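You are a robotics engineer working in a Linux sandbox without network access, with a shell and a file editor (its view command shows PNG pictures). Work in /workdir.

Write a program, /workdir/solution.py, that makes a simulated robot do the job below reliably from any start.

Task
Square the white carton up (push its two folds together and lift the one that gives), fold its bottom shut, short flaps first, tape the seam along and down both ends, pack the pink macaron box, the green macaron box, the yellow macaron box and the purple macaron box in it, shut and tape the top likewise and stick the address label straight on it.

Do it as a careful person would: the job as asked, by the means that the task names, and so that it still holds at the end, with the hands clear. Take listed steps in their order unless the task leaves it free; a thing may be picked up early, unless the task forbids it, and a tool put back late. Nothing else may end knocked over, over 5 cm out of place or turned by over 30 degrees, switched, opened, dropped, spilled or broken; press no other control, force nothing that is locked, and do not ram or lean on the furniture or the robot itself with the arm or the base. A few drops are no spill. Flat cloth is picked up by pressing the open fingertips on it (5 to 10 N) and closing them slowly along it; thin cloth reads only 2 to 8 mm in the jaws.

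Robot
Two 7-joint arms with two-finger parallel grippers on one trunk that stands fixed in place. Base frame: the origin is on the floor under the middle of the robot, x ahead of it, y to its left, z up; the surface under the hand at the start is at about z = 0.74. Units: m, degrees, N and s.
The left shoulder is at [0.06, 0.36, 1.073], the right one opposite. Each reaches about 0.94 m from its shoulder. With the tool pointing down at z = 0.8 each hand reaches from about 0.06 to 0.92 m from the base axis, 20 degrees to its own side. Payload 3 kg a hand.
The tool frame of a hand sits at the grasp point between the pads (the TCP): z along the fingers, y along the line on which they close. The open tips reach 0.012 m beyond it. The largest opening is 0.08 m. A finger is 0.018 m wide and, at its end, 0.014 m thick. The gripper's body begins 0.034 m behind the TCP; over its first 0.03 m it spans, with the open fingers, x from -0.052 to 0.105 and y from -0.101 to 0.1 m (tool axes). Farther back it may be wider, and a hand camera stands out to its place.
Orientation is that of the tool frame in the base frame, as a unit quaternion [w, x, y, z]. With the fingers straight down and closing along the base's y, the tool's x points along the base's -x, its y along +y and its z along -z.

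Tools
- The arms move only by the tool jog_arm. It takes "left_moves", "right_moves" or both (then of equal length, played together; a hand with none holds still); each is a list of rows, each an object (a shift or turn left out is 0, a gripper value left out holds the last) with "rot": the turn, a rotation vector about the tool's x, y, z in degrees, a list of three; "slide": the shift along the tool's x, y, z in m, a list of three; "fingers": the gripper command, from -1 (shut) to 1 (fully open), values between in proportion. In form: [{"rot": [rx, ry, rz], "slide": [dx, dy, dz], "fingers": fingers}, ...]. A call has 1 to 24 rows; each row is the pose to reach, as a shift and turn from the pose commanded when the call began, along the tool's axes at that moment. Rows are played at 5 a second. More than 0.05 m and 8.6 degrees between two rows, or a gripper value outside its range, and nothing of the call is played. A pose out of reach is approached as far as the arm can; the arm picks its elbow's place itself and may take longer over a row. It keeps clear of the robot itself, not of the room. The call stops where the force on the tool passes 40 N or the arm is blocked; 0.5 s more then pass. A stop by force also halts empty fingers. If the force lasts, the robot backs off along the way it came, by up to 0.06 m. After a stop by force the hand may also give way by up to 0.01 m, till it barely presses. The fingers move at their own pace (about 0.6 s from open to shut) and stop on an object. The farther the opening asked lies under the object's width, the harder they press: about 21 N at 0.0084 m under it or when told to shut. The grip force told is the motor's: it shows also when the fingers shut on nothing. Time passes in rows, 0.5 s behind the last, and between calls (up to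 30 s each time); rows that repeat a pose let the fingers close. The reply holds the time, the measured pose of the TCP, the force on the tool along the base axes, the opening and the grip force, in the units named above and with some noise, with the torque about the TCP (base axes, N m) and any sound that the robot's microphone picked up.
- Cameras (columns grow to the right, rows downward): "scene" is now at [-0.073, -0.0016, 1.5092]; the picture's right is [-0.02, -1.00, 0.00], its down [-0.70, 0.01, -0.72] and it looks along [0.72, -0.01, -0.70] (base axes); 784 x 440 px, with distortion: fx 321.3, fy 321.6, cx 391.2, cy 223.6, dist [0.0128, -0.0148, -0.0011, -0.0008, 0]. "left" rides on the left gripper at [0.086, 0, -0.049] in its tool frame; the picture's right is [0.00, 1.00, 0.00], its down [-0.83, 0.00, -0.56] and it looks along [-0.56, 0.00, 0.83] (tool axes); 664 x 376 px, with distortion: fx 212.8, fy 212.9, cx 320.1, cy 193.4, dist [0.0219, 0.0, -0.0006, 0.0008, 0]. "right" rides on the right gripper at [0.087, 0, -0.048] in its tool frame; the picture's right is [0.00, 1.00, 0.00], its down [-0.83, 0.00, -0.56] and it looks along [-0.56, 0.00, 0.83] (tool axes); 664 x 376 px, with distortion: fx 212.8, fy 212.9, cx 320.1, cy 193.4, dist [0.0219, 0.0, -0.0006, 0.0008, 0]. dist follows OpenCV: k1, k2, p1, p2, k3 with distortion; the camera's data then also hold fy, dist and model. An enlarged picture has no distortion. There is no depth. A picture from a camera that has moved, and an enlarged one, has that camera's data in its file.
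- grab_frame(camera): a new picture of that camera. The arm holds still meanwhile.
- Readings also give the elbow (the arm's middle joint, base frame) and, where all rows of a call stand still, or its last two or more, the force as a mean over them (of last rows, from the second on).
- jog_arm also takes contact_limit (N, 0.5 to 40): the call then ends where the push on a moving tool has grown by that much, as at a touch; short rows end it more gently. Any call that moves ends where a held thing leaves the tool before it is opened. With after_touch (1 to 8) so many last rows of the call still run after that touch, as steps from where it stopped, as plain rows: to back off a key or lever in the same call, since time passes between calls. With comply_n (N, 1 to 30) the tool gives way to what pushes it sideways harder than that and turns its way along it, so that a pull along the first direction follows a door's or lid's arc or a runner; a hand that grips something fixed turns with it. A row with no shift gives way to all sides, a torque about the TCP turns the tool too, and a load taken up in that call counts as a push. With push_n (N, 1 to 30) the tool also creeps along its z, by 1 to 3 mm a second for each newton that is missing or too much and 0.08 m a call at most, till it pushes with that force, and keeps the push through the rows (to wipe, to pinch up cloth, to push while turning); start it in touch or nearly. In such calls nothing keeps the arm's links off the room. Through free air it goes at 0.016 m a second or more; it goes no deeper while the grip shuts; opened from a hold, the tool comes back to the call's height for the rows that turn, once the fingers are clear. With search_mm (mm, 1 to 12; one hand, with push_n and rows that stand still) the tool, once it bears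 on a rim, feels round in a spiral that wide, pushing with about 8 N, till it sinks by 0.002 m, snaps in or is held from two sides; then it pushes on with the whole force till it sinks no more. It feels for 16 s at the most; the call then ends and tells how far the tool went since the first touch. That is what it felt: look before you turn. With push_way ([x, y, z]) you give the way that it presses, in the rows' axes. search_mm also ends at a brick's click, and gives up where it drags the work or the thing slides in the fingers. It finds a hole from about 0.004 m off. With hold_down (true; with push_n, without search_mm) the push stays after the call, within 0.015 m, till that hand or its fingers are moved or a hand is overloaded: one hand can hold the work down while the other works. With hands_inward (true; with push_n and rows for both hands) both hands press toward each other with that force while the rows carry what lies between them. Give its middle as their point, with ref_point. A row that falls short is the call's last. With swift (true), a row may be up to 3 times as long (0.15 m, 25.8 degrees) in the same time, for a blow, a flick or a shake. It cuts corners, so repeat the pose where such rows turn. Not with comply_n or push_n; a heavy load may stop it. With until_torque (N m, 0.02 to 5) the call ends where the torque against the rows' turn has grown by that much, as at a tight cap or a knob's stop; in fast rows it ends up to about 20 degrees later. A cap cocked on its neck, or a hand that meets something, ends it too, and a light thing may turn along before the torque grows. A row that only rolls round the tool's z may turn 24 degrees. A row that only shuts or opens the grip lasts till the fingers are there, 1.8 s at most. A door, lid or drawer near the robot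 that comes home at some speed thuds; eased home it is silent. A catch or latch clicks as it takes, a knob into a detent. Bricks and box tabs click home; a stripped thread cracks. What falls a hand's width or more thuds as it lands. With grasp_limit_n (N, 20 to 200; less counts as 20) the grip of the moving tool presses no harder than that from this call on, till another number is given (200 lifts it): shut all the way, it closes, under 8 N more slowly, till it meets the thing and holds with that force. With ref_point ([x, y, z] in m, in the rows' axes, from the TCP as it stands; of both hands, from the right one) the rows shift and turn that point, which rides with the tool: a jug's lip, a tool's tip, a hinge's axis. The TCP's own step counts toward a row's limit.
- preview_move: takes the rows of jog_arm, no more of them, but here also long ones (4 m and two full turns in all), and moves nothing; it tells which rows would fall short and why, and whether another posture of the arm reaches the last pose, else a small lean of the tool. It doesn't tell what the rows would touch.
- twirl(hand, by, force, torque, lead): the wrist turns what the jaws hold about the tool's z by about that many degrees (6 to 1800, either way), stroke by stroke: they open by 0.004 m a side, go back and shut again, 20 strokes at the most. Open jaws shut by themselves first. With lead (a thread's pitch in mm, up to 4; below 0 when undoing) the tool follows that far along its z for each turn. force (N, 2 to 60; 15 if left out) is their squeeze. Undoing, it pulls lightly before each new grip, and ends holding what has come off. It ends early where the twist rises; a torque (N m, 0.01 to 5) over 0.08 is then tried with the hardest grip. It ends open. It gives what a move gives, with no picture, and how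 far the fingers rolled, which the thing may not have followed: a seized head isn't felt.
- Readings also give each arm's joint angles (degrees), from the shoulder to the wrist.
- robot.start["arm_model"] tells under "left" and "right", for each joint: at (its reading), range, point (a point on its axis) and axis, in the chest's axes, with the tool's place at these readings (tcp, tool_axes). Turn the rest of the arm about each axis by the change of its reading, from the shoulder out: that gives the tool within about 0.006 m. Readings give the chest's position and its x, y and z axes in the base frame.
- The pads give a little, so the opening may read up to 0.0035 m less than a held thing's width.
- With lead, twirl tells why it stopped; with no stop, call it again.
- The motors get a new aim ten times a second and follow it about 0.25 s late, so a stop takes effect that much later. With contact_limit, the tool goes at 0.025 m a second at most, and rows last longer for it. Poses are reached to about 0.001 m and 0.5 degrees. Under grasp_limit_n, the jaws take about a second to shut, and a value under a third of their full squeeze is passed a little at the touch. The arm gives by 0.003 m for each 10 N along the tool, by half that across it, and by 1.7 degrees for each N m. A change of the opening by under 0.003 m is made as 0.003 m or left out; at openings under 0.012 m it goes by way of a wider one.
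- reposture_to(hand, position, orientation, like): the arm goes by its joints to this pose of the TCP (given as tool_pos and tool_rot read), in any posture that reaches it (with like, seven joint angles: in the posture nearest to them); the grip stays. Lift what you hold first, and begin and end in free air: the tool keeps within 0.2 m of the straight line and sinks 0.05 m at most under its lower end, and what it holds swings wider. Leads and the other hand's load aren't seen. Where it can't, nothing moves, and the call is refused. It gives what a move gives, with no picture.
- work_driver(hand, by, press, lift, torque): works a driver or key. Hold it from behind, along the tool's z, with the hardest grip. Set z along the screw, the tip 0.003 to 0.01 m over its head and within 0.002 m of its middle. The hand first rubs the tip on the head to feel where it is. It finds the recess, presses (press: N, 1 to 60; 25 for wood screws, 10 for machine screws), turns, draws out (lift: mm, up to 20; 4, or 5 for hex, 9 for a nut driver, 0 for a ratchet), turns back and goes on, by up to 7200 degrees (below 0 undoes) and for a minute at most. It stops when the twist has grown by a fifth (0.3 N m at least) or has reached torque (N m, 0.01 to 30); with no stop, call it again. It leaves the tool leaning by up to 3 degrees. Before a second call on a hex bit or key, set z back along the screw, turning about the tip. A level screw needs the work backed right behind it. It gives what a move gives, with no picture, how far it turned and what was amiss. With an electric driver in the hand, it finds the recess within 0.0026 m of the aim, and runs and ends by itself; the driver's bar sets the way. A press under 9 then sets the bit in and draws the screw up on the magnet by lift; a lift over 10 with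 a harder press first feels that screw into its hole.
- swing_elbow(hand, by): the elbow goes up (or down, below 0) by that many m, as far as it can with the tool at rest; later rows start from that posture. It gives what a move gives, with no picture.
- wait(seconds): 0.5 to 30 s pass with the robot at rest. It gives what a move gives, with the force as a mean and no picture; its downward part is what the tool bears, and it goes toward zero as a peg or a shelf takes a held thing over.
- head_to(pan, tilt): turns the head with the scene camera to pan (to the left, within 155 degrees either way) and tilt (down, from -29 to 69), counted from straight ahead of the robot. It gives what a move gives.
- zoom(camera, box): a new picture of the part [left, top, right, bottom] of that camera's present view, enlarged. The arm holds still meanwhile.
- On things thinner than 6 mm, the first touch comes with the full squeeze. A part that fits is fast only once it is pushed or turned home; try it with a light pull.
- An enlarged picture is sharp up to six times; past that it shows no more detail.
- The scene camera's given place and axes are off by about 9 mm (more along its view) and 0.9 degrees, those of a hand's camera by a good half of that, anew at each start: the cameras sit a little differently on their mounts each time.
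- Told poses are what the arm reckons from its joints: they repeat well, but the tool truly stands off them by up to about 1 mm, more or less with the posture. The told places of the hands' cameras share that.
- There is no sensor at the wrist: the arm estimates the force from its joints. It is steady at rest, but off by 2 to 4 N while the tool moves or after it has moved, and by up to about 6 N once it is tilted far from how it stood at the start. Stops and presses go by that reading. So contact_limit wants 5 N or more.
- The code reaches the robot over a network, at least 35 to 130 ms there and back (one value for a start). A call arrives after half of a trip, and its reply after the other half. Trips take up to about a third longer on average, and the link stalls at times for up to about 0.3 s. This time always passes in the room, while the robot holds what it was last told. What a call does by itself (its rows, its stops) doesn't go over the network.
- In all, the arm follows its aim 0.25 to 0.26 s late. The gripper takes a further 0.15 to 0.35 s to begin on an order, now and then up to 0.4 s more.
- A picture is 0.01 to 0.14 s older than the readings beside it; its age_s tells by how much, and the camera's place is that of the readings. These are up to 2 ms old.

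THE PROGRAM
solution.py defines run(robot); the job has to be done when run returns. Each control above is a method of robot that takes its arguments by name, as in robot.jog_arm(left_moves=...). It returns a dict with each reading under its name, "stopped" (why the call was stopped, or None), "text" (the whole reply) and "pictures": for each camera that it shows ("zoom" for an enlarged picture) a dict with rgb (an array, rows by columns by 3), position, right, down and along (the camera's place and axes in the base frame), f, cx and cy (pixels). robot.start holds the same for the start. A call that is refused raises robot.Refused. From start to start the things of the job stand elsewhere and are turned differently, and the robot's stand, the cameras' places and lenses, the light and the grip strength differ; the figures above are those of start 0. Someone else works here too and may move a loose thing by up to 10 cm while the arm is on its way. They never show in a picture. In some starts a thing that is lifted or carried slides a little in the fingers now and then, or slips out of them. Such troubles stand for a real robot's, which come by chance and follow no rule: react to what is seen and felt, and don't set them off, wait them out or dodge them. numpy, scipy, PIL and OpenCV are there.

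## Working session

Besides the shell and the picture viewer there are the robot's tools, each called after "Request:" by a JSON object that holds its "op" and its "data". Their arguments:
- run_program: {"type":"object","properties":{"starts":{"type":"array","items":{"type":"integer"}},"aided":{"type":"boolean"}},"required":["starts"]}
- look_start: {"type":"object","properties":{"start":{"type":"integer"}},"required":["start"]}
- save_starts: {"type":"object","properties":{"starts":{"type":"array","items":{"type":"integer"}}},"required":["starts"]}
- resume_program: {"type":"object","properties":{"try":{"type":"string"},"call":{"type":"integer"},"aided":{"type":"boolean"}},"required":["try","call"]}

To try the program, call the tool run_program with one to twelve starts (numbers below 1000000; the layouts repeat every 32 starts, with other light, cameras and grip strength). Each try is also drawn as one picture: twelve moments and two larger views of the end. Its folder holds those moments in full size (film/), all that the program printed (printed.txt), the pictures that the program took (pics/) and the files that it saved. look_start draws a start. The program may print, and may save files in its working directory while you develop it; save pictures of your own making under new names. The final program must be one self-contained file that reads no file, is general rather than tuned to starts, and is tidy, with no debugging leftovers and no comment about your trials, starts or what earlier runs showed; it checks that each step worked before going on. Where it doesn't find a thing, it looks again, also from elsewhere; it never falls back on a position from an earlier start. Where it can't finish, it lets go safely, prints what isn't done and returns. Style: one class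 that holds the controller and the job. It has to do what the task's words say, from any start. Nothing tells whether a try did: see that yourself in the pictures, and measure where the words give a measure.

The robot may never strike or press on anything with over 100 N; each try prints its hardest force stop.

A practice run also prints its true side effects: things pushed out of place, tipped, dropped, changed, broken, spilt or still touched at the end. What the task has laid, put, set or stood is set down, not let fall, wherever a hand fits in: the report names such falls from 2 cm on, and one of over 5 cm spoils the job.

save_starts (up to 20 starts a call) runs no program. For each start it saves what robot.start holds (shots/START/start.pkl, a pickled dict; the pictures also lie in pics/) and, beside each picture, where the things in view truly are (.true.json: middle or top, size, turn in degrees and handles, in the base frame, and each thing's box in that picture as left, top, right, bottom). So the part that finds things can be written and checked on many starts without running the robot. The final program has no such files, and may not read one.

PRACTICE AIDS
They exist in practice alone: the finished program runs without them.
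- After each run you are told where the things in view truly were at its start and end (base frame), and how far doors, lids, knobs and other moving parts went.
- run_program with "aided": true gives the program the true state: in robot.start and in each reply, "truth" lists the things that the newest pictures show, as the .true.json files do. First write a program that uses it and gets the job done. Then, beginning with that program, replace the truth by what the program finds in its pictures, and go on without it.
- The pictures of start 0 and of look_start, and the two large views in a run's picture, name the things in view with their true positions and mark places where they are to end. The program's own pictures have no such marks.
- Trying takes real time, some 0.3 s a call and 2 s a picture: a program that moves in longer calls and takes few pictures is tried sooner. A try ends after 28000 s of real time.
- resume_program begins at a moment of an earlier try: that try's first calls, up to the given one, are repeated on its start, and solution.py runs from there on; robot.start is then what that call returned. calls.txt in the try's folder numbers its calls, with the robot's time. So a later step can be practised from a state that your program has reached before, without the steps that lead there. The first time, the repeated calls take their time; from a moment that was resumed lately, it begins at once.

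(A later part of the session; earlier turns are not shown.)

```bash
cd /workdir/dev; cat head.py geo.py ctl.py
```

```text
"""Squares a flat carton up, tapes its bottom, packs four macaron boxes, tapes its top and labels it."""
import re
from itertools import product

import cv2
import numpy as np
from scipy.optimize import least_squares
from scipy.spatial.transform import Rotation

LEFT, RIGHT = HANDS = 'left', 'right'
SIDE = {LEFT: 1, RIGHT: -1}
CAMERAS = 'scene', LEFT, RIGHT
X, Y, Z = np.eye(3)

TABLE = 0.74
TIP, FINGER = 0.012, 0.009  # a fingertip's reach beyond the TCP, and half of its width
HAND_CORNERS = np.array([(x, side * y, z) for side in (-1, 1) for x, y, depths in (
    (-0.02, 0.101, (-0.034, -0.107)), (0.02, 0.101, (-0.034, -0.107)), (0.108, 0.013, (-0.047, -0.08)), (-0.052, 0.017, (-0.044, -0.081)))
    for z in depths])
PARK_JOINTS = [16, -14, -9, 125, 8, 67, -86]
TAPING_JOINTS = [-2, 16, 3, 114, 110, 88, 59]  # from here the right arm follows the whole seam within its joints' ranges

# The carton: panels from crease to crease, and where the flaps hinge when it stands.
LENGTH, WIDTH, HEIGHT, CARD, FLAP, SLOT = 0.23, 0.16, 0.111, 0.0035, 0.0818, 0.002
END_HINGE, SIDE_HINGE = (LENGTH + CARD) / 2, (WIDTH + CARD) / 2
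FLAT_HALF = np.array([HEIGHT / 2 + FLAP, (LENGTH + WIDTH) / 2])
RIM_BOTTOM_UP, RIM_UPRIGHT = TABLE + 0.1915, TABLE + 0.1128

BOX = np.array([0.138, 0.047, 0.045])
BOXES = 'pink', 'green', 'yellow', 'purple'
REACHING_GRIP = 0.007, (0, -7, 7, -15, 15, -22, 22, -28, 28)  # the depth, and the rolls to choose from, for a far box

# The tape gun's own axes: to its nose, to its blade's side, and along the axle of its roll.
HANDLE, HANDLE_MIDDLE = np.array([0.13, 0.0203, 0.028]), np.array([-0.088, -0.0165, 0.0])
GUN_ROLLER, ROLLER_RADIUS = np.array([0.1415, -0.0505, 0.0]), 0.0127
GUN_LEVEL = TABLE + 0.029
GUN_TOE = np.array([0.154, -0.063, TABLE - GUN_LEVEL])  # the corner of its nose that is the last to leave the table
TAIL = 0.05  # how far the tape runs down an end wall: just short of half-way

LABEL_LENGTH, LABEL_WIDTH, LABEL_LEVEL = 0.114, 0.076, TABLE + 0.075
STRIPE = 0.015, 0.066  # the red band that is printed across the label

# The hand's camera shows a held thing's slide along the fingers, and its swing between the pads, to within so much.
SURE_WITHIN = np.array([0, 0, 0.004, 0, 2.4, 0])

# Hues as the log of red and of blue over green, in white light.
ROOM_LIGHT = 0.045, -0.105
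HUES = dict(white=(0, 0), wood=(0.19, -0.28), pink=(0.4, 0.1), green=(-0.12, -0.38), yellow=(0.14, -0.72),
            purple=(0.2, 0.36), red=(0.8, -0.08), tape=(0.42, -0.82))


def vec(*parts):
    return np.array(parts, float)


def unit(v):
    return v / np.linalg.norm(v)


def sin(degrees):
    return np.sin(np.radians(degrees))


def cos(degrees):
    return np.cos(np.radians(degrees))


def heading(degrees):
    return vec(cos(degrees), sin(degrees), 0)


def azimuth(v):
    return np.degrees(np.arctan2(v[1], v[0]))


def wrap(degrees, period=360):
    return (degrees + period / 2) % period - period / 2


def turn(axis, degrees):
    return Rotation.from_rotvec(unit(axis) * np.radians(degrees)).as_matrix()


def turn_between(first, second):
    """The rotation vector, in degrees and in the first frame's axes, that leads to the second frame."""
    return np.degrees(Rotation.from_matrix(first.T @ second).as_rotvec())


def tool_axes(fingers, camera):
    """Tool axes with the fingers pointing one way and the hand's camera towards another."""
    z = unit(fingers)
    y = unit(np.cross(z, camera))
    return np.column_stack([np.cross(y, z), y, z])


def leaning(outward, degrees):
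    """Tool axes that point down, with the wrist leaning outward and the camera on that side."""
    return tool_axes(-Z * cos(degrees) - outward * sin(degrees), outward)


def rectangle_gap(points, centre, yaw, half):
    """How far the nearest of the points lies outside a rectangle on the table; negative inside."""
    local = np.abs((points - centre) @ turn(Z, yaw))[:, :2] - half
    return (np.linalg.norm(np.maximum(local, 0), axis=1) + np.minimum(local.max(axis=1), 0)).min()


def outline(centre, yaw, half):
    """Points all round a rectangle on the table."""
    steps = np.linspace(-1, 1, 15)
    ring = [(u, v, 0) for s in steps for u, v in ((s, -1), (s, 1), (-1, s), (1, s))]
    return centre + (np.array(ring) * [*half, 0]) @ turn(Z, yaw).T


# A solid is a list of blocks (centre, axes, half sizes). A state begins with x, y and yaw.

def set_down(state, blocks):
    """The solid made of blocks (centre, yaw, size) that are given in a thing's own level frame."""
    frame = turn(Z, state[2])
    return [(vec(*state[:2], TABLE) + frame @ centre, turn(Z, state[2] + yaw), vec(*size) / 2) for centre, yaw, size in blocks]


def flat_solid(state):
    """The upper face of the flat carton: a short and a long panel, each with its two flaps."""
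    blocks = []
    for middle, length, height in ((LENGTH / 2, WIDTH, HEIGHT - 2 * CARD), (-WIDTH / 2, LENGTH, HEIGHT)):
        blocks.append(((0, middle, 0.0126), 0, (height, length + CARD, 0)))
        blocks += [((side * (height + FLAP) / 2, middle, 0.0126), 0, (FLAP, length - 2 * SLOT, 0)) for side in (-1, 1)]
    solid = set_down(state, blocks)
    slope, crease = turn(heading(state[2]), -2), solid[0][0] - solid[0][1][:, 1] * WIDTH / 2
    return [(crease + slope @ (centre - crease), slope @ axes, half) for centre, axes, half in solid[:3]] + solid[3:]


def carton_solid(state, rim):
    """The standing carton. Its state goes on with its skew and the angles of its two short and two long flaps."""
    along, across, solid = heading(state[2]), heading(state[2] + 90 + state[3]), []
    walls = [(across, along * side * END_HINGE, WIDTH, rim - CARD) for side in (-1, 1)]
    walls += [(along, across * side * SIDE_HINGE, LENGTH, rim) for side in (-1, 1)]
    for (run, offset, length, level), angle in zip(walls, state[4:]):
        foot, outward = vec(*state[:2], 0) + offset, unit(offset - run * (offset @ run))
        to_edge = Z * cos(angle) - outward * sin(angle)
        solid.append((foot + Z * (TABLE + level) / 2, np.column_stack([run, outward, Z]), vec(length + CARD, CARD, level - TABLE) / 2))
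        solid.append((foot + Z * level + to_edge * FLAP / 2, np.column_stack([run, np.cross(to_edge, run), to_edge]),
                      vec(length - 2 * SLOT, CARD, FLAP) / 2))
    return solid


def box_solid(state):
    """A box. If it lies on something, its state goes on with its height over the table, its pitch and its roll."""
    lift, pitch, roll = state[3:] if len(state) > 3 else (0, 0, 0)
    return [(vec(*state[:2], TABLE + BOX[2] / 2 + lift), turn(Z, state[2]) @ turn(Y, pitch) @ turn(X, roll), BOX / 2)]


def gun_solid(state):
    """The red parts of the tape gun: its handle, and the hub of its roll."""
    hub = [((0.034, 0.0105, 0.054), yaw, (0.0724, 0.0194, 0)) for yaw in range(0, 180, 30)]
    return set_down(state, [(HANDLE_MIDDLE + Z * (GUN_LEVEL - TABLE), 0, HANDLE), *hub])


def label_solid(state):
    return set_down(state, [((0, 0, LABEL_LEVEL - TABLE), 0, (LABEL_LENGTH + 0.0025, LABEL_WIDTH + 0.0015, 0))])


# For each loose thing: its solid, its colour, the yaws it may have, and how wide a gap the print on it leaves in that colour.
LOOKS = {'flat': (flat_solid, 'white', range(-40, 41, 8), 0), 'gun': (gun_solid, 'red', range(-60, 61, 8), 0),
         'label': (label_solid, 'paper', range(-50, 51, 10), 0.02),
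         **{name: (box_solid, name, range(-90, 90, 10), 0.06) for name in BOXES}}


def grid(x_reach, y_reach, step):
    return np.array([(x, y, 0) for x in np.arange(-x_reach, x_reach + 1e-6, step) for y in np.arange(-y_reach, y_reach + 1e-6, step)])


def displaced(pose, change):
    """A pose (position, axes) after a shift and a turn, in degrees, about the origin."""
    rotation = Rotation.from_rotvec(np.radians(change[3:])).as_matrix()
    return rotation @ pose[0] + change[:3], rotation @ pose[1]


def first_hits(solid, eye, points):
    """How far beyond each point the ray from the eye first meets the solid."""
    centres, axes, halves = map(np.array, zip(*solid))
    ranges = np.linalg.norm(points - eye, axis=1)
    rays = np.einsum('pi,bij->pbj', (points - eye) / ranges[:, None], axes) + 1e-12
    middle, margin = np.einsum('bi,bij->bj', centres - eye, axes) / rays, (halves + 1e-5) / np.abs(rays)
    entering, leaving = (middle - margin).max(axis=2), (middle + margin).min(axis=2)
    return np.where(entering < leaving, entering, np.inf).min(axis=1) - ranges


def on_blocks(solid, owners, spots):
    centres, axes, halves = (np.array(column)[owners] for column in zip(*solid))
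    return centres + np.einsum('pij,pj->pi', axes, spots * halves)


def contour(solid, eye, spacing):
    """Samples of the solid's outline as seen from the eye: their block, spot on it, direction and outward direction."""
    samples = []
    for owner, (_, axes, half) in enumerate(solid):
        for axis in range(3):
            count = int(2 * half[axis] / spacing + 0.4)
            corners = [(u, v) for u in (1, -1)[:1 + (half[axis - 2] > 0)] for v in (1, -1)[:1 + (half[axis - 1] > 0)]]
            samples += [(owner, np.roll([(2 * index + 1) / count - 1, *corner], axis), axes[:, axis])
                        for index in range(count) for corner in corners]
    owners, spots, runs = map(np.array, zip(*samples))
    points = on_blocks(solid, owners, spots)
    outward = np.cross(runs, points - eye)
    outward /= np.linalg.norm(outward, axis=1, keepdims=True) + 1e-12
    outward *= np.sign(np.sum(outward * (points - on_blocks(solid, owners, 0 * spots)), axis=1, keepdims=True))
    inner, outer, farther = (first_hits(solid, eye, points + outward * step) for step in (-0.0003, 0.0003, 0.005))
    seen = (np.abs(inner) < 0.004) & (outer > 0.03) & (farther > 0.03)
    return owners[seen], spots[seen], runs[seen], outward[seen]


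def tones(rgb):
    """Each pixel's hue, as the log of red and of blue over green, and its brightness; both balanced on the wood."""
    smooth = cv2.GaussianBlur(rgb.astype(np.float32), (0, 0), 0.6) + 6
    hue, brightness = np.log(smooth[..., ::2] / smooth[..., 1:2]) - np.float32(ROOM_LIGHT), smooth.mean(axis=2)
    wood = np.linalg.norm(hue - HUES['wood'], axis=2) < 0.12
    if wood.mean() < 0.03:
        return np.dstack([hue, brightness / np.median(brightness)])
    return np.dstack([hue - np.median(hue[wood], axis=0) + np.float32(HUES['wood']), brightness / np.median(brightness[wood])])


def likeness(tone, colour):
    """How surely pixels are of one colour rather than of the others, from 0 to 1. Paper is a bright white."""
    if colour == 'paper':
        return likeness(tone, 'white') * np.clip((tone[..., 2] - 0.8) / 0.4, 0, 1)
    closeness = {name: np.exp(-np.linalg.norm(tone[..., :2] - np.float32(hue), axis=-1) / 0.04) for name, hue in HUES.items()}
    return closeness[colour] / sum(closeness.values())


def sample(image, pixels):
    """The image's values at an array of pixels; NaN outside."""
    flat = pixels.reshape(-1, 2).astype(np.float32)
    rows = np.resize(flat, (len(flat) // 1024 + 1, 1024, 2))
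    values = cv2.remap(image, rows, None, cv2.INTER_LINEAR, borderValue=(np.nan,) * 3)
    return values.reshape(-1, *image.shape[2:])[:len(flat)].reshape(pixels.shape[:-1] + image.shape[2:])


class Packer:
    """The controller of both arms and the packing job."""

    def __init__(self, robot):
        self.robot = robot
        self.readings = robot.start
        self.aim = {hand: self.measured(hand) for hand in HANDS}
        self.sounds = []
        self.things = {}  # name: (centre, yaw) as last seen
        self.table_edge, self.table_back, self.table_side = None, None, -1.0  # x, x and y; a wall stands at the side
        self.centre, self.yaw, self.rim = None, None, RIM_BOTTOM_UP  # the standing carton
        self.unpacked = list(BOXES)
        self.fallen = {}  # for boxes that slipped out of the fingers: (height, tilt) of how they lie
        self.snags = []  # where the fingers were stopped on their way down to a box
        self.carton_views = []
        self.held = None  # the gun or a box, while a hand holds it
        self.gun_home = None  # (centre, axes) from where the gun was taken
        self.lane = 0.0  # how far to the left of the seam the tape gun is steered
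        self.set_up_cameras()

    # ------------------------------------------------------------------ controller

    def call(self, control, **arguments):
        reply = getattr(self.robot, control)(**arguments)
        if 'left_tool_pos' in reply:
            self.readings = reply
        self.sounds += re.findall(r'heard:(.*)', reply['text'])
        return reply

    def heard(self, sound):
        return any(sound in line for line in self.sounds)

    def measured(self, hand):
        w, x, y, z = self.readings[hand + '_tool_rot']
        return vec(*self.readings[hand + '_tool_pos']), Rotation.from_quat([x, y, z, w]).as_matrix()

    def opening(self, hand):
        return self.readings[hand + '_opening']

    def force(self, hand):
        return vec(*self.readings[hand + '_contact_force'])

    @staticmethod
    def require(condition, trouble):
        if not condition:
            raise RuntimeError(trouble)

    def interpolate(self, ways, speed, spin, gently):
        """Rows of (position, axes, opening) that take the hands through their waypoints in step."""
        rows = {hand: [] for hand in ways}
        last = {hand: self.aim[hand] for hand in ways}
        for index in range(max(map(len, ways.values()))):
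            legs, count = {}, 1
            for hand, way in ways.items():
                position, axes, opening = (*way[min(index, len(way) - 1)], None)[:3]
                shift, twist = position - last[hand][0], turn_between(last[hand][1], axes)
                legs[hand] = (*last[hand], shift, np.radians(twist), opening)
                last[hand] = position, axes
                seconds = max(np.linalg.norm(shift) / speed, np.linalg.norm(twist) / spin) * (np.pi / 2 if gently else 1)
                count = max(count, int(np.ceil(5 * seconds - 1e-6)))
            parts = np.arange(1, count + 1) / count
            if gently:
                parts = (1 - np.cos(np.pi * parts)) / 2
            for hand, (position, axes, shift, twist, opening) in legs.items():
                rows[hand] += [(position + shift * part, axes @ Rotation.from_rotvec(twist * part).as_matrix(), opening)
                               for part in parts]
        return rows

    def jog_row(self, hand, position, axes, opening):
        origin, base = self.aim[hand]
        row = {'slide': (base.T @ (position - origin)).tolist(), 'rot': turn_between(base, axes).tolist()}
        if opening is not None:
            row['fingers'] = float(np.clip(opening / 0.04 - 1, -1, 1))
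        return row

    def note_arrival(self, hand, position, axes):
        """Keeps the aim true where the arm stayed behind it by more than it gives; tells whether it came near enough."""
        reached = self.measured(hand)
        lag = np.linalg.norm(reached[0] - position)
        self.aim[hand] = reached if lag > 0.006 + 0.0005 * np.linalg.norm(self.force(hand)) else (position, axes)
        return lag < 0.03 and np.linalg.norm(turn_between(reached[1], axes)) < 8

    def rows_played(self, reply, part):
        """A row that an arm cannot quite reach may end a call early."""
        counts = [max(map(len, part.values())), *map(int, re.findall(r'row (\d+):[^)]*?short by', reply['text']))]
        return min(counts, key=lambda count: sum(np.linalg.norm(self.measured(hand)[0] - way[count - 1][0]) for hand, way in part.items()))

    def move(self, left=(), right=(), speed=0.22, spin=41, hold=0.0, gently=False, may_stop=False, **options):
        """Moves through waypoints (position, axes[, opening]); tells whether the last one was reached."""
        ways = {hand: way for hand, way in zip(HANDS, (left, right)) if len(way)}
        rows = {hand: way + way[-1:] * round(5 * hold) for hand, way in self.interpolate(ways, speed, spin, gently).items()}
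        while any(rows.values()):
            part = {hand: way[:24] for hand, way in rows.items()}
            moves = {hand + '_moves': [self.jog_row(hand, *row) for row in way] for hand, way in part.items()}
            reply = self.call('jog_arm', **moves, **options)
            trouble, played = reply['stopped'], self.rows_played(reply, part)
            for hand, way in part.items():
                if not self.note_arrival(hand, *way[played - 1][:2]):
                    trouble = trouble or f'the {hand} hand fell short of its goal'
            if trouble:
                self.aim = {hand: self.measured(hand) for hand in HANDS}
                if 'left the tool' in trouble:
                    self.held = None
                self.require(may_stop, trouble)
                return False
            rows = self.interpolate({hand: way[played:] for hand, way in rows.items()}, speed, spin, False)
        return True

    def move_one(self, hand, *way, **options):
        return self.move(**{hand: way}, **options)

    def move_both(self, pairs, **options):
        return self.move([pair[0] for pair in pairs], [pair[1] for pair in pairs], **options)

    def shifted(self, hand, shift, opening=None):
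        position, axes = self.aim[hand]
        return position + shift, axes, opening

    def set_fingers(self, hand, opening, **options):
        return self.move_one(hand, self.shifted(hand, 0, opening), **options)

    @staticmethod
    def park_pose(hand):
        return vec(0.54, 0.28 * SIDE[hand], TABLE + 0.39), leaning(Y * SIDE[hand], 10), 0.08

    def park(self, *hands):
        """Takes hands up and aside, where they hide nothing, look at the table's middle and sit well."""
        hands = hands or HANDS
        ways = {}
        for hand in hands:
            position, axes = self.aim[hand]
            ways[hand] = [self.hovering(hand, self.shifted(hand, 0), max(0, self.rim + 0.13 - position[2]))]
            if np.linalg.norm(turn_between(axes, self.park_pose(hand)[1])) < 115:
                ways[hand].append(self.park_pose(hand))
        self.move(**ways, may_stop=True)
        for hand in hands:
            cramped = np.abs(vec(*self.readings[hand + '_joint angles']) - PARK_JOINTS).max() > 12
            if cramped or np.linalg.norm(self.aim[hand][0] - self.park_pose(hand)[0]) > 0.005:
                self.take_posture(hand, self.park_pose(hand), PARK_JOINTS)

    def take_posture(self, hand, pose, joints):
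        x, y, z, w = Rotation.from_matrix(pose[1]).as_quat().tolist()
        self.call('reposture_to', hand=hand, position=pose[0].tolist(), orientation=[w, x, y, z], like=joints)
        self.aim[hand] = self.measured(hand)
```

```bash
cd /workdir/dev; sed -n 1,400p job.py
```

```text
    # ------------------------------------------------------------------ squaring the carton up

    @property
    def along(self):
        return heading(self.yaw)

    @property
    def across(self):
        return heading(self.yaw + 90)

    def on_carton(self, along=0.0, across=0.0, level=0.0):
        return self.centre + self.along * along + self.across * across + Z * level

    def feeder(self):
        """Outline points of the feeder, and of the label that stands out over it."""
        centre, yaw = self.things['label']
        return np.vstack([outline(centre + heading(yaw) * 0.026, yaw, (0.06, 0.06)), outline(centre, yaw, (LABEL_LENGTH / 2, LABEL_WIDTH / 2))])

    def clutter(self, but='carton'):
        """Outline points of all that lies on the table, but for one thing."""
        rings = [self.feeder(), *self.snags] + [outline(*self.things[name], BOX[:2] / 2) for name in self.unpacked if name != but]
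        if but != 'carton':
            carton = (*self.things['flat'], FLAT_HALF) if self.centre is None else (self.centre, self.yaw, vec(END_HINGE, SIDE_HINGE))
            rings += [outline(*carton[:2], carton[2] * scale) for scale in (1, 0.75, 0.5)]
        centre, yaw = self.things['gun']
        for middle, half in ((vec(0.036, 0.0075, 0), (0.05, 0.055)), (vec(-0.08, -0.0165, 0), (0.075, 0.012)),
                             (vec(0.11, -0.03, 0), (0.045, 0.033))):
            rings.append(outline(centre + turn(Z, yaw) @ middle, yaw, half))
        return np.vstack(rings)

    def plan_slide(self):
        """Poses (centre, yaw) that take the flat carton to a place with room for a hand at each fold."""
        start, start_yaw = self.things['flat']
        clutter, best = self.clutter(), None
        for y in np.arange(-0.06, 0.13, 0.01):
            for yaw in (-12, -6, 0, 6, 12):
                goal = vec(max(self.table_edge + 0.06, 0.46), y, 0)
                room = min(rectangle_gap(clutter, goal, yaw, (0.045, FLAT_HALF[1])), 0.045)
                for early_turn, early_shift in ((0.5, 0.5), (1, 0.5), (0, 0.5), (0.5, 0), (0.5, 1), (1, 1), (0, 0)):
                    middle = vec((start[0] + goal[0]) / 2, start[1] + (y - start[1]) * early_shift, 0)
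                    way = np.array([[*start, start_yaw], [*middle, start_yaw + (yaw - start_yaw) * early_turn], [*goal, yaw]])
                    poses = [a + (b - a) * part for a, b in zip(way, way[1:]) for part in (0.25, 0.5, 0.75, 1)]
                    gap = min(0.02, *(rectangle_gap(clutter, pose[:3], pose[3], FLAT_HALF) for pose in poses))
                    merit = gap + room - 0.05 * abs(y - 0.03) - 0.0003 * abs(yaw)
                    if best is None or merit > best[0] + 1e-6:
                        best = merit, [(pose[:3], pose[3]) for pose in poses]
        return best[1]

    def slide_flat_carton(self):
        """Draws the flat carton into the clear under the fingertips of both hands."""
        def fingertips(centre, yaw, lift):
            return [(centre + heading(yaw + 90) * SIDE[hand] * 0.108 + Z * (TABLE + level + lift),
                     leaning(heading(yaw + 90) * SIDE[hand], 0), 0.025) for hand, level in zip(HANDS, (0.020, 0.0225))]

        for attempt in range(4):
            way = self.plan_slide()
            centre, yaw = self.things['flat']
            if np.linalg.norm(way[-1][0] - centre) < 0.015 and abs(way[-1][1] - yaw) < 8:
                return
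            self.move_both([fingertips(centre, yaw, 0.2), fingertips(centre, yaw, 0.08)])
            if self.has_moved('flat', HANDS, CAMERAS):
                continue
            press = -0.0005 * attempt
            self.move_both([fingertips(centre, yaw, 0.015)], speed=0.1)
            self.move_both([fingertips(centre, yaw, press)], speed=0.04)
            self.move_both([fingertips(*pose, press) for pose in way], speed=0.08, spin=20)
            self.move_both([fingertips(*way[-1], 0.06)])
            self.park()
            self.things['flat'] = way[-1]
            self.find_thing('flat')
            if np.linalg.norm(way[-1][0] - self.things['flat'][0]) < 0.015:
                return
        self.require(False, 'the flat carton would not slide into the clear')

    @staticmethod
    def at_folds(left_fold, right_fold, leans=(0, 0), pitch=0):
        """Poses that lay the sides of the parted fingers against the carton's two folds."""
        diagonal = unit((left_fold - right_fold) * [1, 1, 0])
        poses = []
        for hand, fold, lean in zip(HANDS, (left_fold, right_fold), leans):
            axes = turn(diagonal, pitch) @ leaning(diagonal * SIDE[hand], lean)
            poses.append((fold - axes @ vec(-FINGER, 0, 0.007), axes, 0.025))
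        return poses

    def holding_folds(self, middle, diagonal, corner, pitch):
        """Poses that hold the carton by its folds with its walls opened to the given corner angle."""
        span = np.sqrt(LENGTH ** 2 + WIDTH ** 2 + 2 * LENGTH * WIDTH * cos(corner)) + 0.004
        steepest = np.degrees(np.arctan2(LENGTH * sin(corner), WIDTH + LENGTH * cos(corner)))
        lean = max(np.interp(corner, [60, 90], [12, 25]), 0.29 * pitch)
        return self.at_folds(middle + diagonal * span / 2, middle - diagonal * span / 2, (max(lean, steepest - 42), lean), pitch)

    def open_and_stand(self):
        """Pushes the folds together, lifts the left one, bends the creases and stands the carton bottom up."""
        centre, yaw = self.things['flat']
        diagonal, half = heading(yaw + 90), FLAT_HALF[1]
        middle = centre - heading(yaw) * 0.022 + Z * (TABLE + 0.007)

        def beside(gap, lift=0.0):
            return self.at_folds(middle + diagonal * (half + gap) + Z * lift, middle - diagonal * (half + gap) + Z * lift)

        self.move_both([beside(0.012, 0.2), beside(0.012, 0.08)])
        if self.has_moved('flat', HANDS, CAMERAS):
            return False
        self.move_both([beside(0.012, 0.02)], speed=0.1)
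        self.move_both([beside(0.012)], speed=0.05)
        pivot = middle - diagonal * (half - 0.009) - Z * 0.002
        self.move_both([self.at_folds(middle + diagonal * (half - 0.009), pivot)], speed=0.02, may_stop=True)
        self.move_both([self.at_folds(pivot + (diagonal * cos(angle) + Z * sin(angle)) * (2 * half - 0.018), pivot)
                        for angle in (1, 2, 3, 4, 6, 8, 10, 13, 16)], speed=0.04, may_stop=True)
        raised = middle * [1, 1, 0] + Z * (TABLE + 0.22)
        self.move_both([self.holding_folds(raised, diagonal, corner, 0) for corner in (45, 60, 75, 90)], speed=0.08)
        place = vec(min(self.table_edge + 0.11, 0.575), centre[1], raised[2])
        self.move_both([self.holding_folds(raised + (place - raised) * part, heading(yaw * (1 - part) + 90), 90, 90 * part)
                        for part in np.arange(1, 7) / 6], speed=0.08, spin=25)
        self.move_both([self.holding_folds(place, Y, corner, 90) for corner in (100, 110, 118, 124)], speed=0.04, hold=4)
        standing = place * [1, 1, 0] + Z * (TABLE + 0.16)
        self.move_both([self.holding_folds(place, Y, 114, 90), self.holding_folds(place, Y, 105, 90),
                        self.holding_folds(standing, Y, 105, 90)], speed=0.05)
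        self.move_both([self.holding_folds(standing, Y, corner, 90) for corner in (90, 75, 55)], speed=0.05)
        self.move_both([self.holding_folds(standing + Z * 0.16, Y, 45, 90), self.holding_folds(standing + Z * 0.24, Y, 20, 25)])
        self.centre, self.yaw = place * [1, 1, 0], 56
        return True

    def free_depth(self, rim):
        """How far back there is room at the height of the carton's rim, since what stands behind leans away."""
        return self.table_back + 0.5 * (rim - RIM_UPRIGHT)

    @property
    def work_yaw(self):
        """The seam runs askew, so that the right wrist can follow it from end to end; more so on a distant table."""
        return np.interp(self.table_edge, [0.5, 0.55], [-12, -22])

    def work_place(self, rim):
        """Where both arms reach all of the carton, with room behind it for the gun and beside it for the hand that takes the gun."""
        x = max(self.table_edge + 0.085, np.clip(self.free_depth(rim) - 0.345, 0.485, 0.55))
        place, (position, axes, _) = vec(x, np.interp(x, [0.5, 0.57, 0.59, 0.63], [0.04, 0, 0, -0.04]), 0), self.over_handle(0)
        room = rectangle_gap(position + HAND_CORNERS @ axes.T, place, self.work_yaw, (1, SIDE_HINGE))
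        return place + Y * max(0, 0.022 - room)

    def square_up(self):
        self.survey()
        for name in BOXES:
            self.make_handy(name, self.packing_place())
        for _ in range(3):
            self.slide_flat_carton()
            self.measure_depth()
            stood = self.open_and_stand()
            self.park()
            if stood and self.find_carton(0, 0):
                return
            self.centre = None
            self.find_thing('flat')
        self.require(False, 'the carton did not open and stand')

    # ------------------------------------------------------------------ flaps

    def at_flap(self, hand, kind, angle, inward, lean, reach=0.06, lift=0.0):
        """A pose with both fingertips on a flap, to push it inward or outward.

        The angle is 0 for an upright flap and 90 for a shut one. The right hand works the right long flap
        and the far short one; there its camera is turned away from what stands behind the carton.
        """
        outward = (self.across if kind == 'long' else -self.along) * SIDE[hand]
        hinge = self.centre + (outward * SIDE_HINGE + Z * self.rim if kind == 'long'
                               else outward * END_HINGE + Z * (self.rim - CARD))
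        side = 1 if inward else -1
        to_edge, normal = Z * cos(angle) - outward * sin(angle), side * (outward * cos(angle) + Z * sin(angle))
        axes = leaning(outward, lean)
        if side * (angle + lean) >= 0:
            position = hinge + to_edge * reach + normal * (0.002 + FINGER * abs(axes[:, 0] @ normal)) - axes[:, 2] * TIP
        else:
            position = hinge + to_edge * FLAP + normal * 0.002 - axes @ vec(-side * FINGER, 0, TIP - FLAP + reach)
        if kind == 'short' and hand == RIGHT:
            axes = axes @ turn(Z, 180)
        return position + Z * lift, axes, 0.07

    def at_flaps(self, *arguments, **options):
        return [self.at_flap(hand, *arguments, **options) for hand in HANDS]

    def circling(self, *bearings):
        """Waypoints over the flaps, from the short ones (bearing 0) round to the long ones (90)."""
        pairs = []
        for bearing in bearings:
            outward, middle = heading(self.yaw + 180 - bearing), self.on_carton(level=self.rim + 0.125)
            pairs.append([(middle + outward * 0.16, leaning(outward, 0), 0.07),
                          (middle - outward * 0.16, leaning(heading(self.yaw + 180 + bearing), 0), 0.07)])
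        return pairs

    def reach_inside(self, kind):
        self.move_both([self.at_flaps(kind, 10, False, 20, lift=0.06)])
        self.move_both([self.at_flaps(kind, 10, False, 20), self.at_flaps(kind, -20, False, 12)], speed=0.1)

    def spread(self, kind, angle, seconds=0):
        """Bends a pair of flaps outward from within, so that they stay out of the way."""
        def pushing(step, lift=0.0):
            return self.at_flaps(kind, step, False, 12 + step / 5, lift=lift)

        self.move_both([*map(pushing, np.linspace(-35, angle, 5))], speed=0.09, hold=seconds)
        self.move_both([*map(pushing, np.linspace(angle + 15, -35, 3)), pushing(-35, 0.07)], speed=0.14)

    def carry(self, place, *grip):
        """Slides the carton to a place between two hands that bear on its long flaps."""
        start, start_yaw, way = self.centre, self.yaw, []
        for part in np.arange(1, 7) / 6:
            self.centre, self.yaw = start + (place - start) * part, start_yaw + (self.work_yaw - start_yaw) * part
            way.append(self.at_flaps('long', *grip))
        self.move_both(way, speed=0.08, spin=25)

    def carry_from_within(self, place):
        middle = self.on_carton(level=self.rim + 0.135)
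        self.move_both([[self.hovering(hand, (middle + heading(bearing) * SIDE[hand] * 0.16, leaning(heading(bearing) * SIDE[hand], 0), 0.07), 0)
                         for hand in HANDS] for bearing in np.linspace(90, self.yaw + 90, 4)[1:]])
        self.reach_inside('long')
        self.carry(place, -20, False, 12)

    def crease_short_flaps(self, start):
        """Folds both short flaps well past shut, since they spring back. The near hand leans away from the other arm."""
        def pushing(angle, lift=0.0):
            leans, reach = (np.clip(angle / 2 + 15, 5, 23), np.clip(angle / 4, -6, 23)), np.interp(angle, [60, 110], [0.055, 0.048])
            return [self.at_flap(hand, 'short', angle, True, lean, reach, lift) for hand, lean in zip(HANDS, leans)]

        self.move_both(self.circling(90, 60, 30) + [pushing(start, 0.07)])
        self.move_both([pushing(start)], speed=0.15)
        self.move_both([*map(pushing, np.linspace(start, 125, 15)[1:])], speed=0.08)
        self.call('wait', seconds=8)
        self.move_both([self.at_flaps('short', 90, True, 23, 0.055, lift) for lift in (0, 0.1)], speed=0.14)
        self.move_both(self.circling(10, 35, 60, 90))

    def shut_long_flap(self, hand):
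        def pushing(angle):
            return self.at_flap(hand, 'long', angle, True, 10 + 0.28 * max(angle, 0), np.interp(angle, [0, 50, 90], [0.075, 0.048, 0.042]))

        self.move_one(hand, *map(pushing, (-30, -15, 0)), speed=0.1)
        self.move_one(hand, *map(pushing, np.arange(7.5, 91, 7.5)), speed=0.07)
        self.move_one(hand, self.shifted(hand, -Z * 0.0025))

    def shut_long_flaps(self):
        """The left hand keeps both short flaps down while the first long flap comes over them."""
        self.move_both([self.at_flaps('long', -70, True, 10, lift=0.08)])
        self.move_both([self.at_flaps('long', -70, True, 10)], speed=0.15)
        self.move_both([self.at_flaps('long', angle, True, 10) for angle in (-55, -45, -30, -15, 2)], speed=0.1, hold=0.6)
        self.carry(self.work_place(self.rim), 2, True, 10)
        self.move_both([self.at_flaps('long', angle, True, 10) for angle in (-15, -30, -40)], speed=0.12)
        self.park()
        self.require(self.find_carton(73, -13), 'the short flaps did not stay down')
        outside = {hand: [self.at_flap(hand, 'long', -40, True, 10, lift=lift) for lift in (0.07, 0)] for hand in HANDS}
        over, above, down = [(self.on_carton(0, 0.05, self.rim + level), leaning(self.across, 0), 0.08)
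                             for level in (0.117, 0.057, 0.0045)]
        self.move([over, above], outside[RIGHT])
        self.move_one(LEFT, down, speed=0.05)
        self.shut_long_flap(RIGHT)
        self.move_one(LEFT, over, *outside[LEFT])
        self.shut_long_flap(LEFT)
        self.call('wait', seconds=6)
        self.move_both([self.at_flaps('long', 70, True, 30, 0.045), self.at_flaps('long', 45, True, 25, 0.05),
                        self.at_flaps('long', 45, True, 20, 0.05, lift=0.05)], speed=0.12)
        self.park()
        self.require(self.find_carton(89, 52), 'the long flaps do not lie over the short ones')

    def fold_bottom(self):
        self.carry_from_within(self.work_place(self.rim))
        self.spread('long', -80)
        self.crease_short_flaps(-20)
        self.shut_long_flaps()

    def fold_top(self):
        self.crease_short_flaps(-75)
        self.shut_long_flaps()

    # ------------------------------------------------------------------ tape

    @staticmethod
    def gun_grasp():
        """Where the hand takes the gun, in the gun's own frame: by its handle, close to the roll, where its weight pries least."""
        return vec(-0.0345, HANDLE_MIDDLE[1], 0.004), leaning(-X, -14)

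    def over_handle(self, lift):
        (centre, yaw), (point, tool) = self.things['gun'], self.gun_grasp()
        return centre + turn(Z, yaw) @ point + Z * (GUN_LEVEL + lift), turn(Z, yaw) @ tool, 0.06

    def take_gun(self):
        for _ in range(5):
            self.move_one(RIGHT, self.over_handle(0.3), self.over_handle(0.11))
            if self.has_moved('gun', [RIGHT]):
                continue
            self.move_one(RIGHT, self.over_handle(0.045))
            if (self.move_one(RIGHT, self.over_handle(0), speed=0.06, may_stop=True)
                    and self.take_hold(RIGHT, self.gun_grasp(), 'red', HANDLE_MIDDLE, HANDLE, 200)):
                return
            self.set_fingers(RIGHT, 0.06, hold=0.4)
            self.park(RIGHT)
            self.find_thing('gun')
        self.require(False, 'the tape gun could not be gripped')

    def lift_gun(self):
        """Tips the gun up on its toe before it leaves the table, since lying flat it would swing down in the grip."""
        def tipped(part, lift):
            axes = level @ turn(Y, 10 * min(part, 1)) @ turn(X, 28 * part)
            return self.holding(centre + (level - axes) @ GUN_TOE + Z * lift, axes)

        centre, level = self.held['home']
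        self.held['home'] = self.gun_home = self.gun_home or (centre, level)
        self.move_one(RIGHT, *(tipped(part, 0.005 * part) for part in (0.25, 0.5, 0.75, 1)), speed=0.03, spin=15)
        self.move_one(RIGHT, self.hovering(RIGHT, tipped(1.6, 0), 0.17), speed=0.1, gently=True)

    def roller_at(self, along, height, tilt, across=0.0):
        """The right hand's pose with the gun's roller at a place over the seam; at tilt 0 its nose points down."""
        gun_axes = turn(self.across, tilt) @ np.column_stack([-Z, self.along, -self.across])
        return self.holding(self.on_carton(along, self.lane + across, self.rim + CARD / 2 + height) - gun_axes @ GUN_ROLLER, gun_axes)

    def hold_seam(self):
        """The left hand presses both long flaps shut, a finger on each, near the end where the tape will finish."""
        axes, top = turn(self.across, -20) @ leaning(-self.along, 0), self.rim + CARD / 2
        self.move_one(LEFT, (self.on_carton(-0.09, 0.1, top + 0.16), leaning(self.across - self.along, 0), 0.05),
                      (self.on_carton(-0.08, 0, top + 0.12), axes), (self.on_carton(-0.075, 0, top + 0.067), axes))
        self.move_one(LEFT, (self.on_carton(-0.075, 0, top + 0.011), axes), speed=0.05)

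    def hold_beside_seam(self):
        axes, top = leaning(self.across, 40), self.rim + CARD / 2
        self.move_one(LEFT, self.shifted(LEFT, Z * 0.05),
                      (self.on_carton(-0.1, 0.15, top + 0.12), leaning(self.across - self.along, 0), 0.07),
                      (self.on_carton(0, 0.16, top + 0.09), axes), (self.on_carton(0, 0.06, top + 0.03), axes))
        self.move_one(LEFT, (self.on_carton(0, 0.06, top + 0.0095), axes), speed=0.03)

    def roll_tape(self, *way, speed=0.035):
        """Runs the roller along (along, height, tilt) places; tells whether tape was heard to come off the roll."""
        self.sounds = []
        self.move_one(RIGHT, *(self.roller_at(*place) for place in way), speed=speed, spin=20)
        return self.heard('rip')

    def feel_for_carton(self, place, way, force):
        """Steps the roller on from a free place till it presses with a force or begins to pry the grip; tells where, if it does."""
        place, outward, snug, felt = vec(*place), -(self.along * way[0] + Z * way[1]), self.opening(RIGHT), []
        self.roll_tape(place)
        for _ in range(20):
            place[:2] += 0.0015 * vec(*way)
            self.roll_tape(place, speed=0.02)
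            felt.append(self.force(RIGHT) @ outward)
            if felt[-1] - np.median(felt[:3]) > force or self.opening(RIGHT) > snug + 0.0004:
                return place
        return None

    def tape_stretch(self, clear, run, way, force):
        """Brings the roller from a clear place on to the carton and rolls it on by a run; tells where it ended.

        Tape only takes close to the seam, so where none is heard the gun goes back and tries a little to each side.
        """
        clear, run, inward, lane = vec(*clear), vec(*run), vec(*way, 0), self.lane
        for aside, harder in ((0, 0), (0, 0.002), (-0.008, 0.002), (0.008, 0.002), (-0.016, 0.003), (0.016, 0.003),
                              (0, 0.004), (-0.024, 0.004), (0.024, 0.004)):
            self.lane = lane + aside
            self.allow_for_slip()
            start = self.feel_for_carton(clear, way, force)
            if start is None:
                self.roll_tape(clear)
                clear, run = clear + 0.25 * run, 0.75 * run
                continue
            start += inward * harder
            if self.roll_tape(start, start + run, speed=0.025):
                return start + run
            self.roll_tape(clear + run)
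        self.require(False, 'the tape does not take')

    def tape_wall(self, side, start, finish, tilt):
        clear = side * (END_HINGE + CARD / 2 + ROLLER_RADIUS + 0.01)
        return self.tape_stretch((clear, start, tilt), (0, finish - start, 0), (-side, 0), 5.5)

    def tape_top(self, place, goal):
        """Rolls on along the seam to (along, tilt) in stretches that each have to draw tape; tells where it ended."""
        count = int(np.ceil((place[0] - goal[0]) / 0.055))
        run = vec(goal[0] - place[0], 0.0003 * count, goal[1] - place[2]) / count
        for _ in range(count):
            if self.roll_tape(place + run):
                place = place + run
                continue
            self.roll_tape(place + run + (0, 0.008, 0))
            back = vec(min(0.025, END_HINGE - 0.006 - place[0]), 0, 0)
            place = self.tape_stretch(place + back + (0, 0.009, 0), run - back, (0, -1), 8)
        return place

    def round_corner(self, side, angles, tilts):
        """Carries the roller round an end of the seam, clear of it; angle 0 is on the wall and 90 on top."""
        radius = ROLLER_RADIUS + 0.007
        self.roll_tape(*[(side * (END_HINGE + CARD / 2 + radius * cos(angle)), radius * sin(angle) - 0.002 * cos(angle), tilt)
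                         for angle, tilt in zip(np.linspace(*angles, 5), np.linspace(*tilts, 5))])

    def lay_strip(self):
        """Lays one strip up the far end, along the seam and down the near end, and cuts it there.

        On the walls the gun points as straight at them as there is room for: a side load on its nose pries the grip open.
        """
        end, near_tilt = END_HINGE + CARD / 2, -86
        far_tilt = min(np.interp(self.free_depth(self.rim) - self.centre[0], [0.3, 0.337], [45, 60]),
                       np.interp(np.linalg.norm((self.centre - self.shoulder(RIGHT))[:2]), [0.615, 0.67], [60, 45]))
        self.move_one(RIGHT, self.roller_at(end + 0.027, 0.01, far_tilt), self.roller_at(end + 0.023, -TAIL, far_tilt), speed=0.08, spin=30)
        self.tape_wall(1, -TAIL, -0.004, far_tilt)
        self.round_corner(1, (0, 90), (far_tilt, 5))
        place = self.tape_stretch((end - 0.006, ROLLER_RADIUS + 0.007, 3), (-0.04, 0, -4), (0, -1), 8)
        place = self.tape_top(place, (0.03, -5))
```

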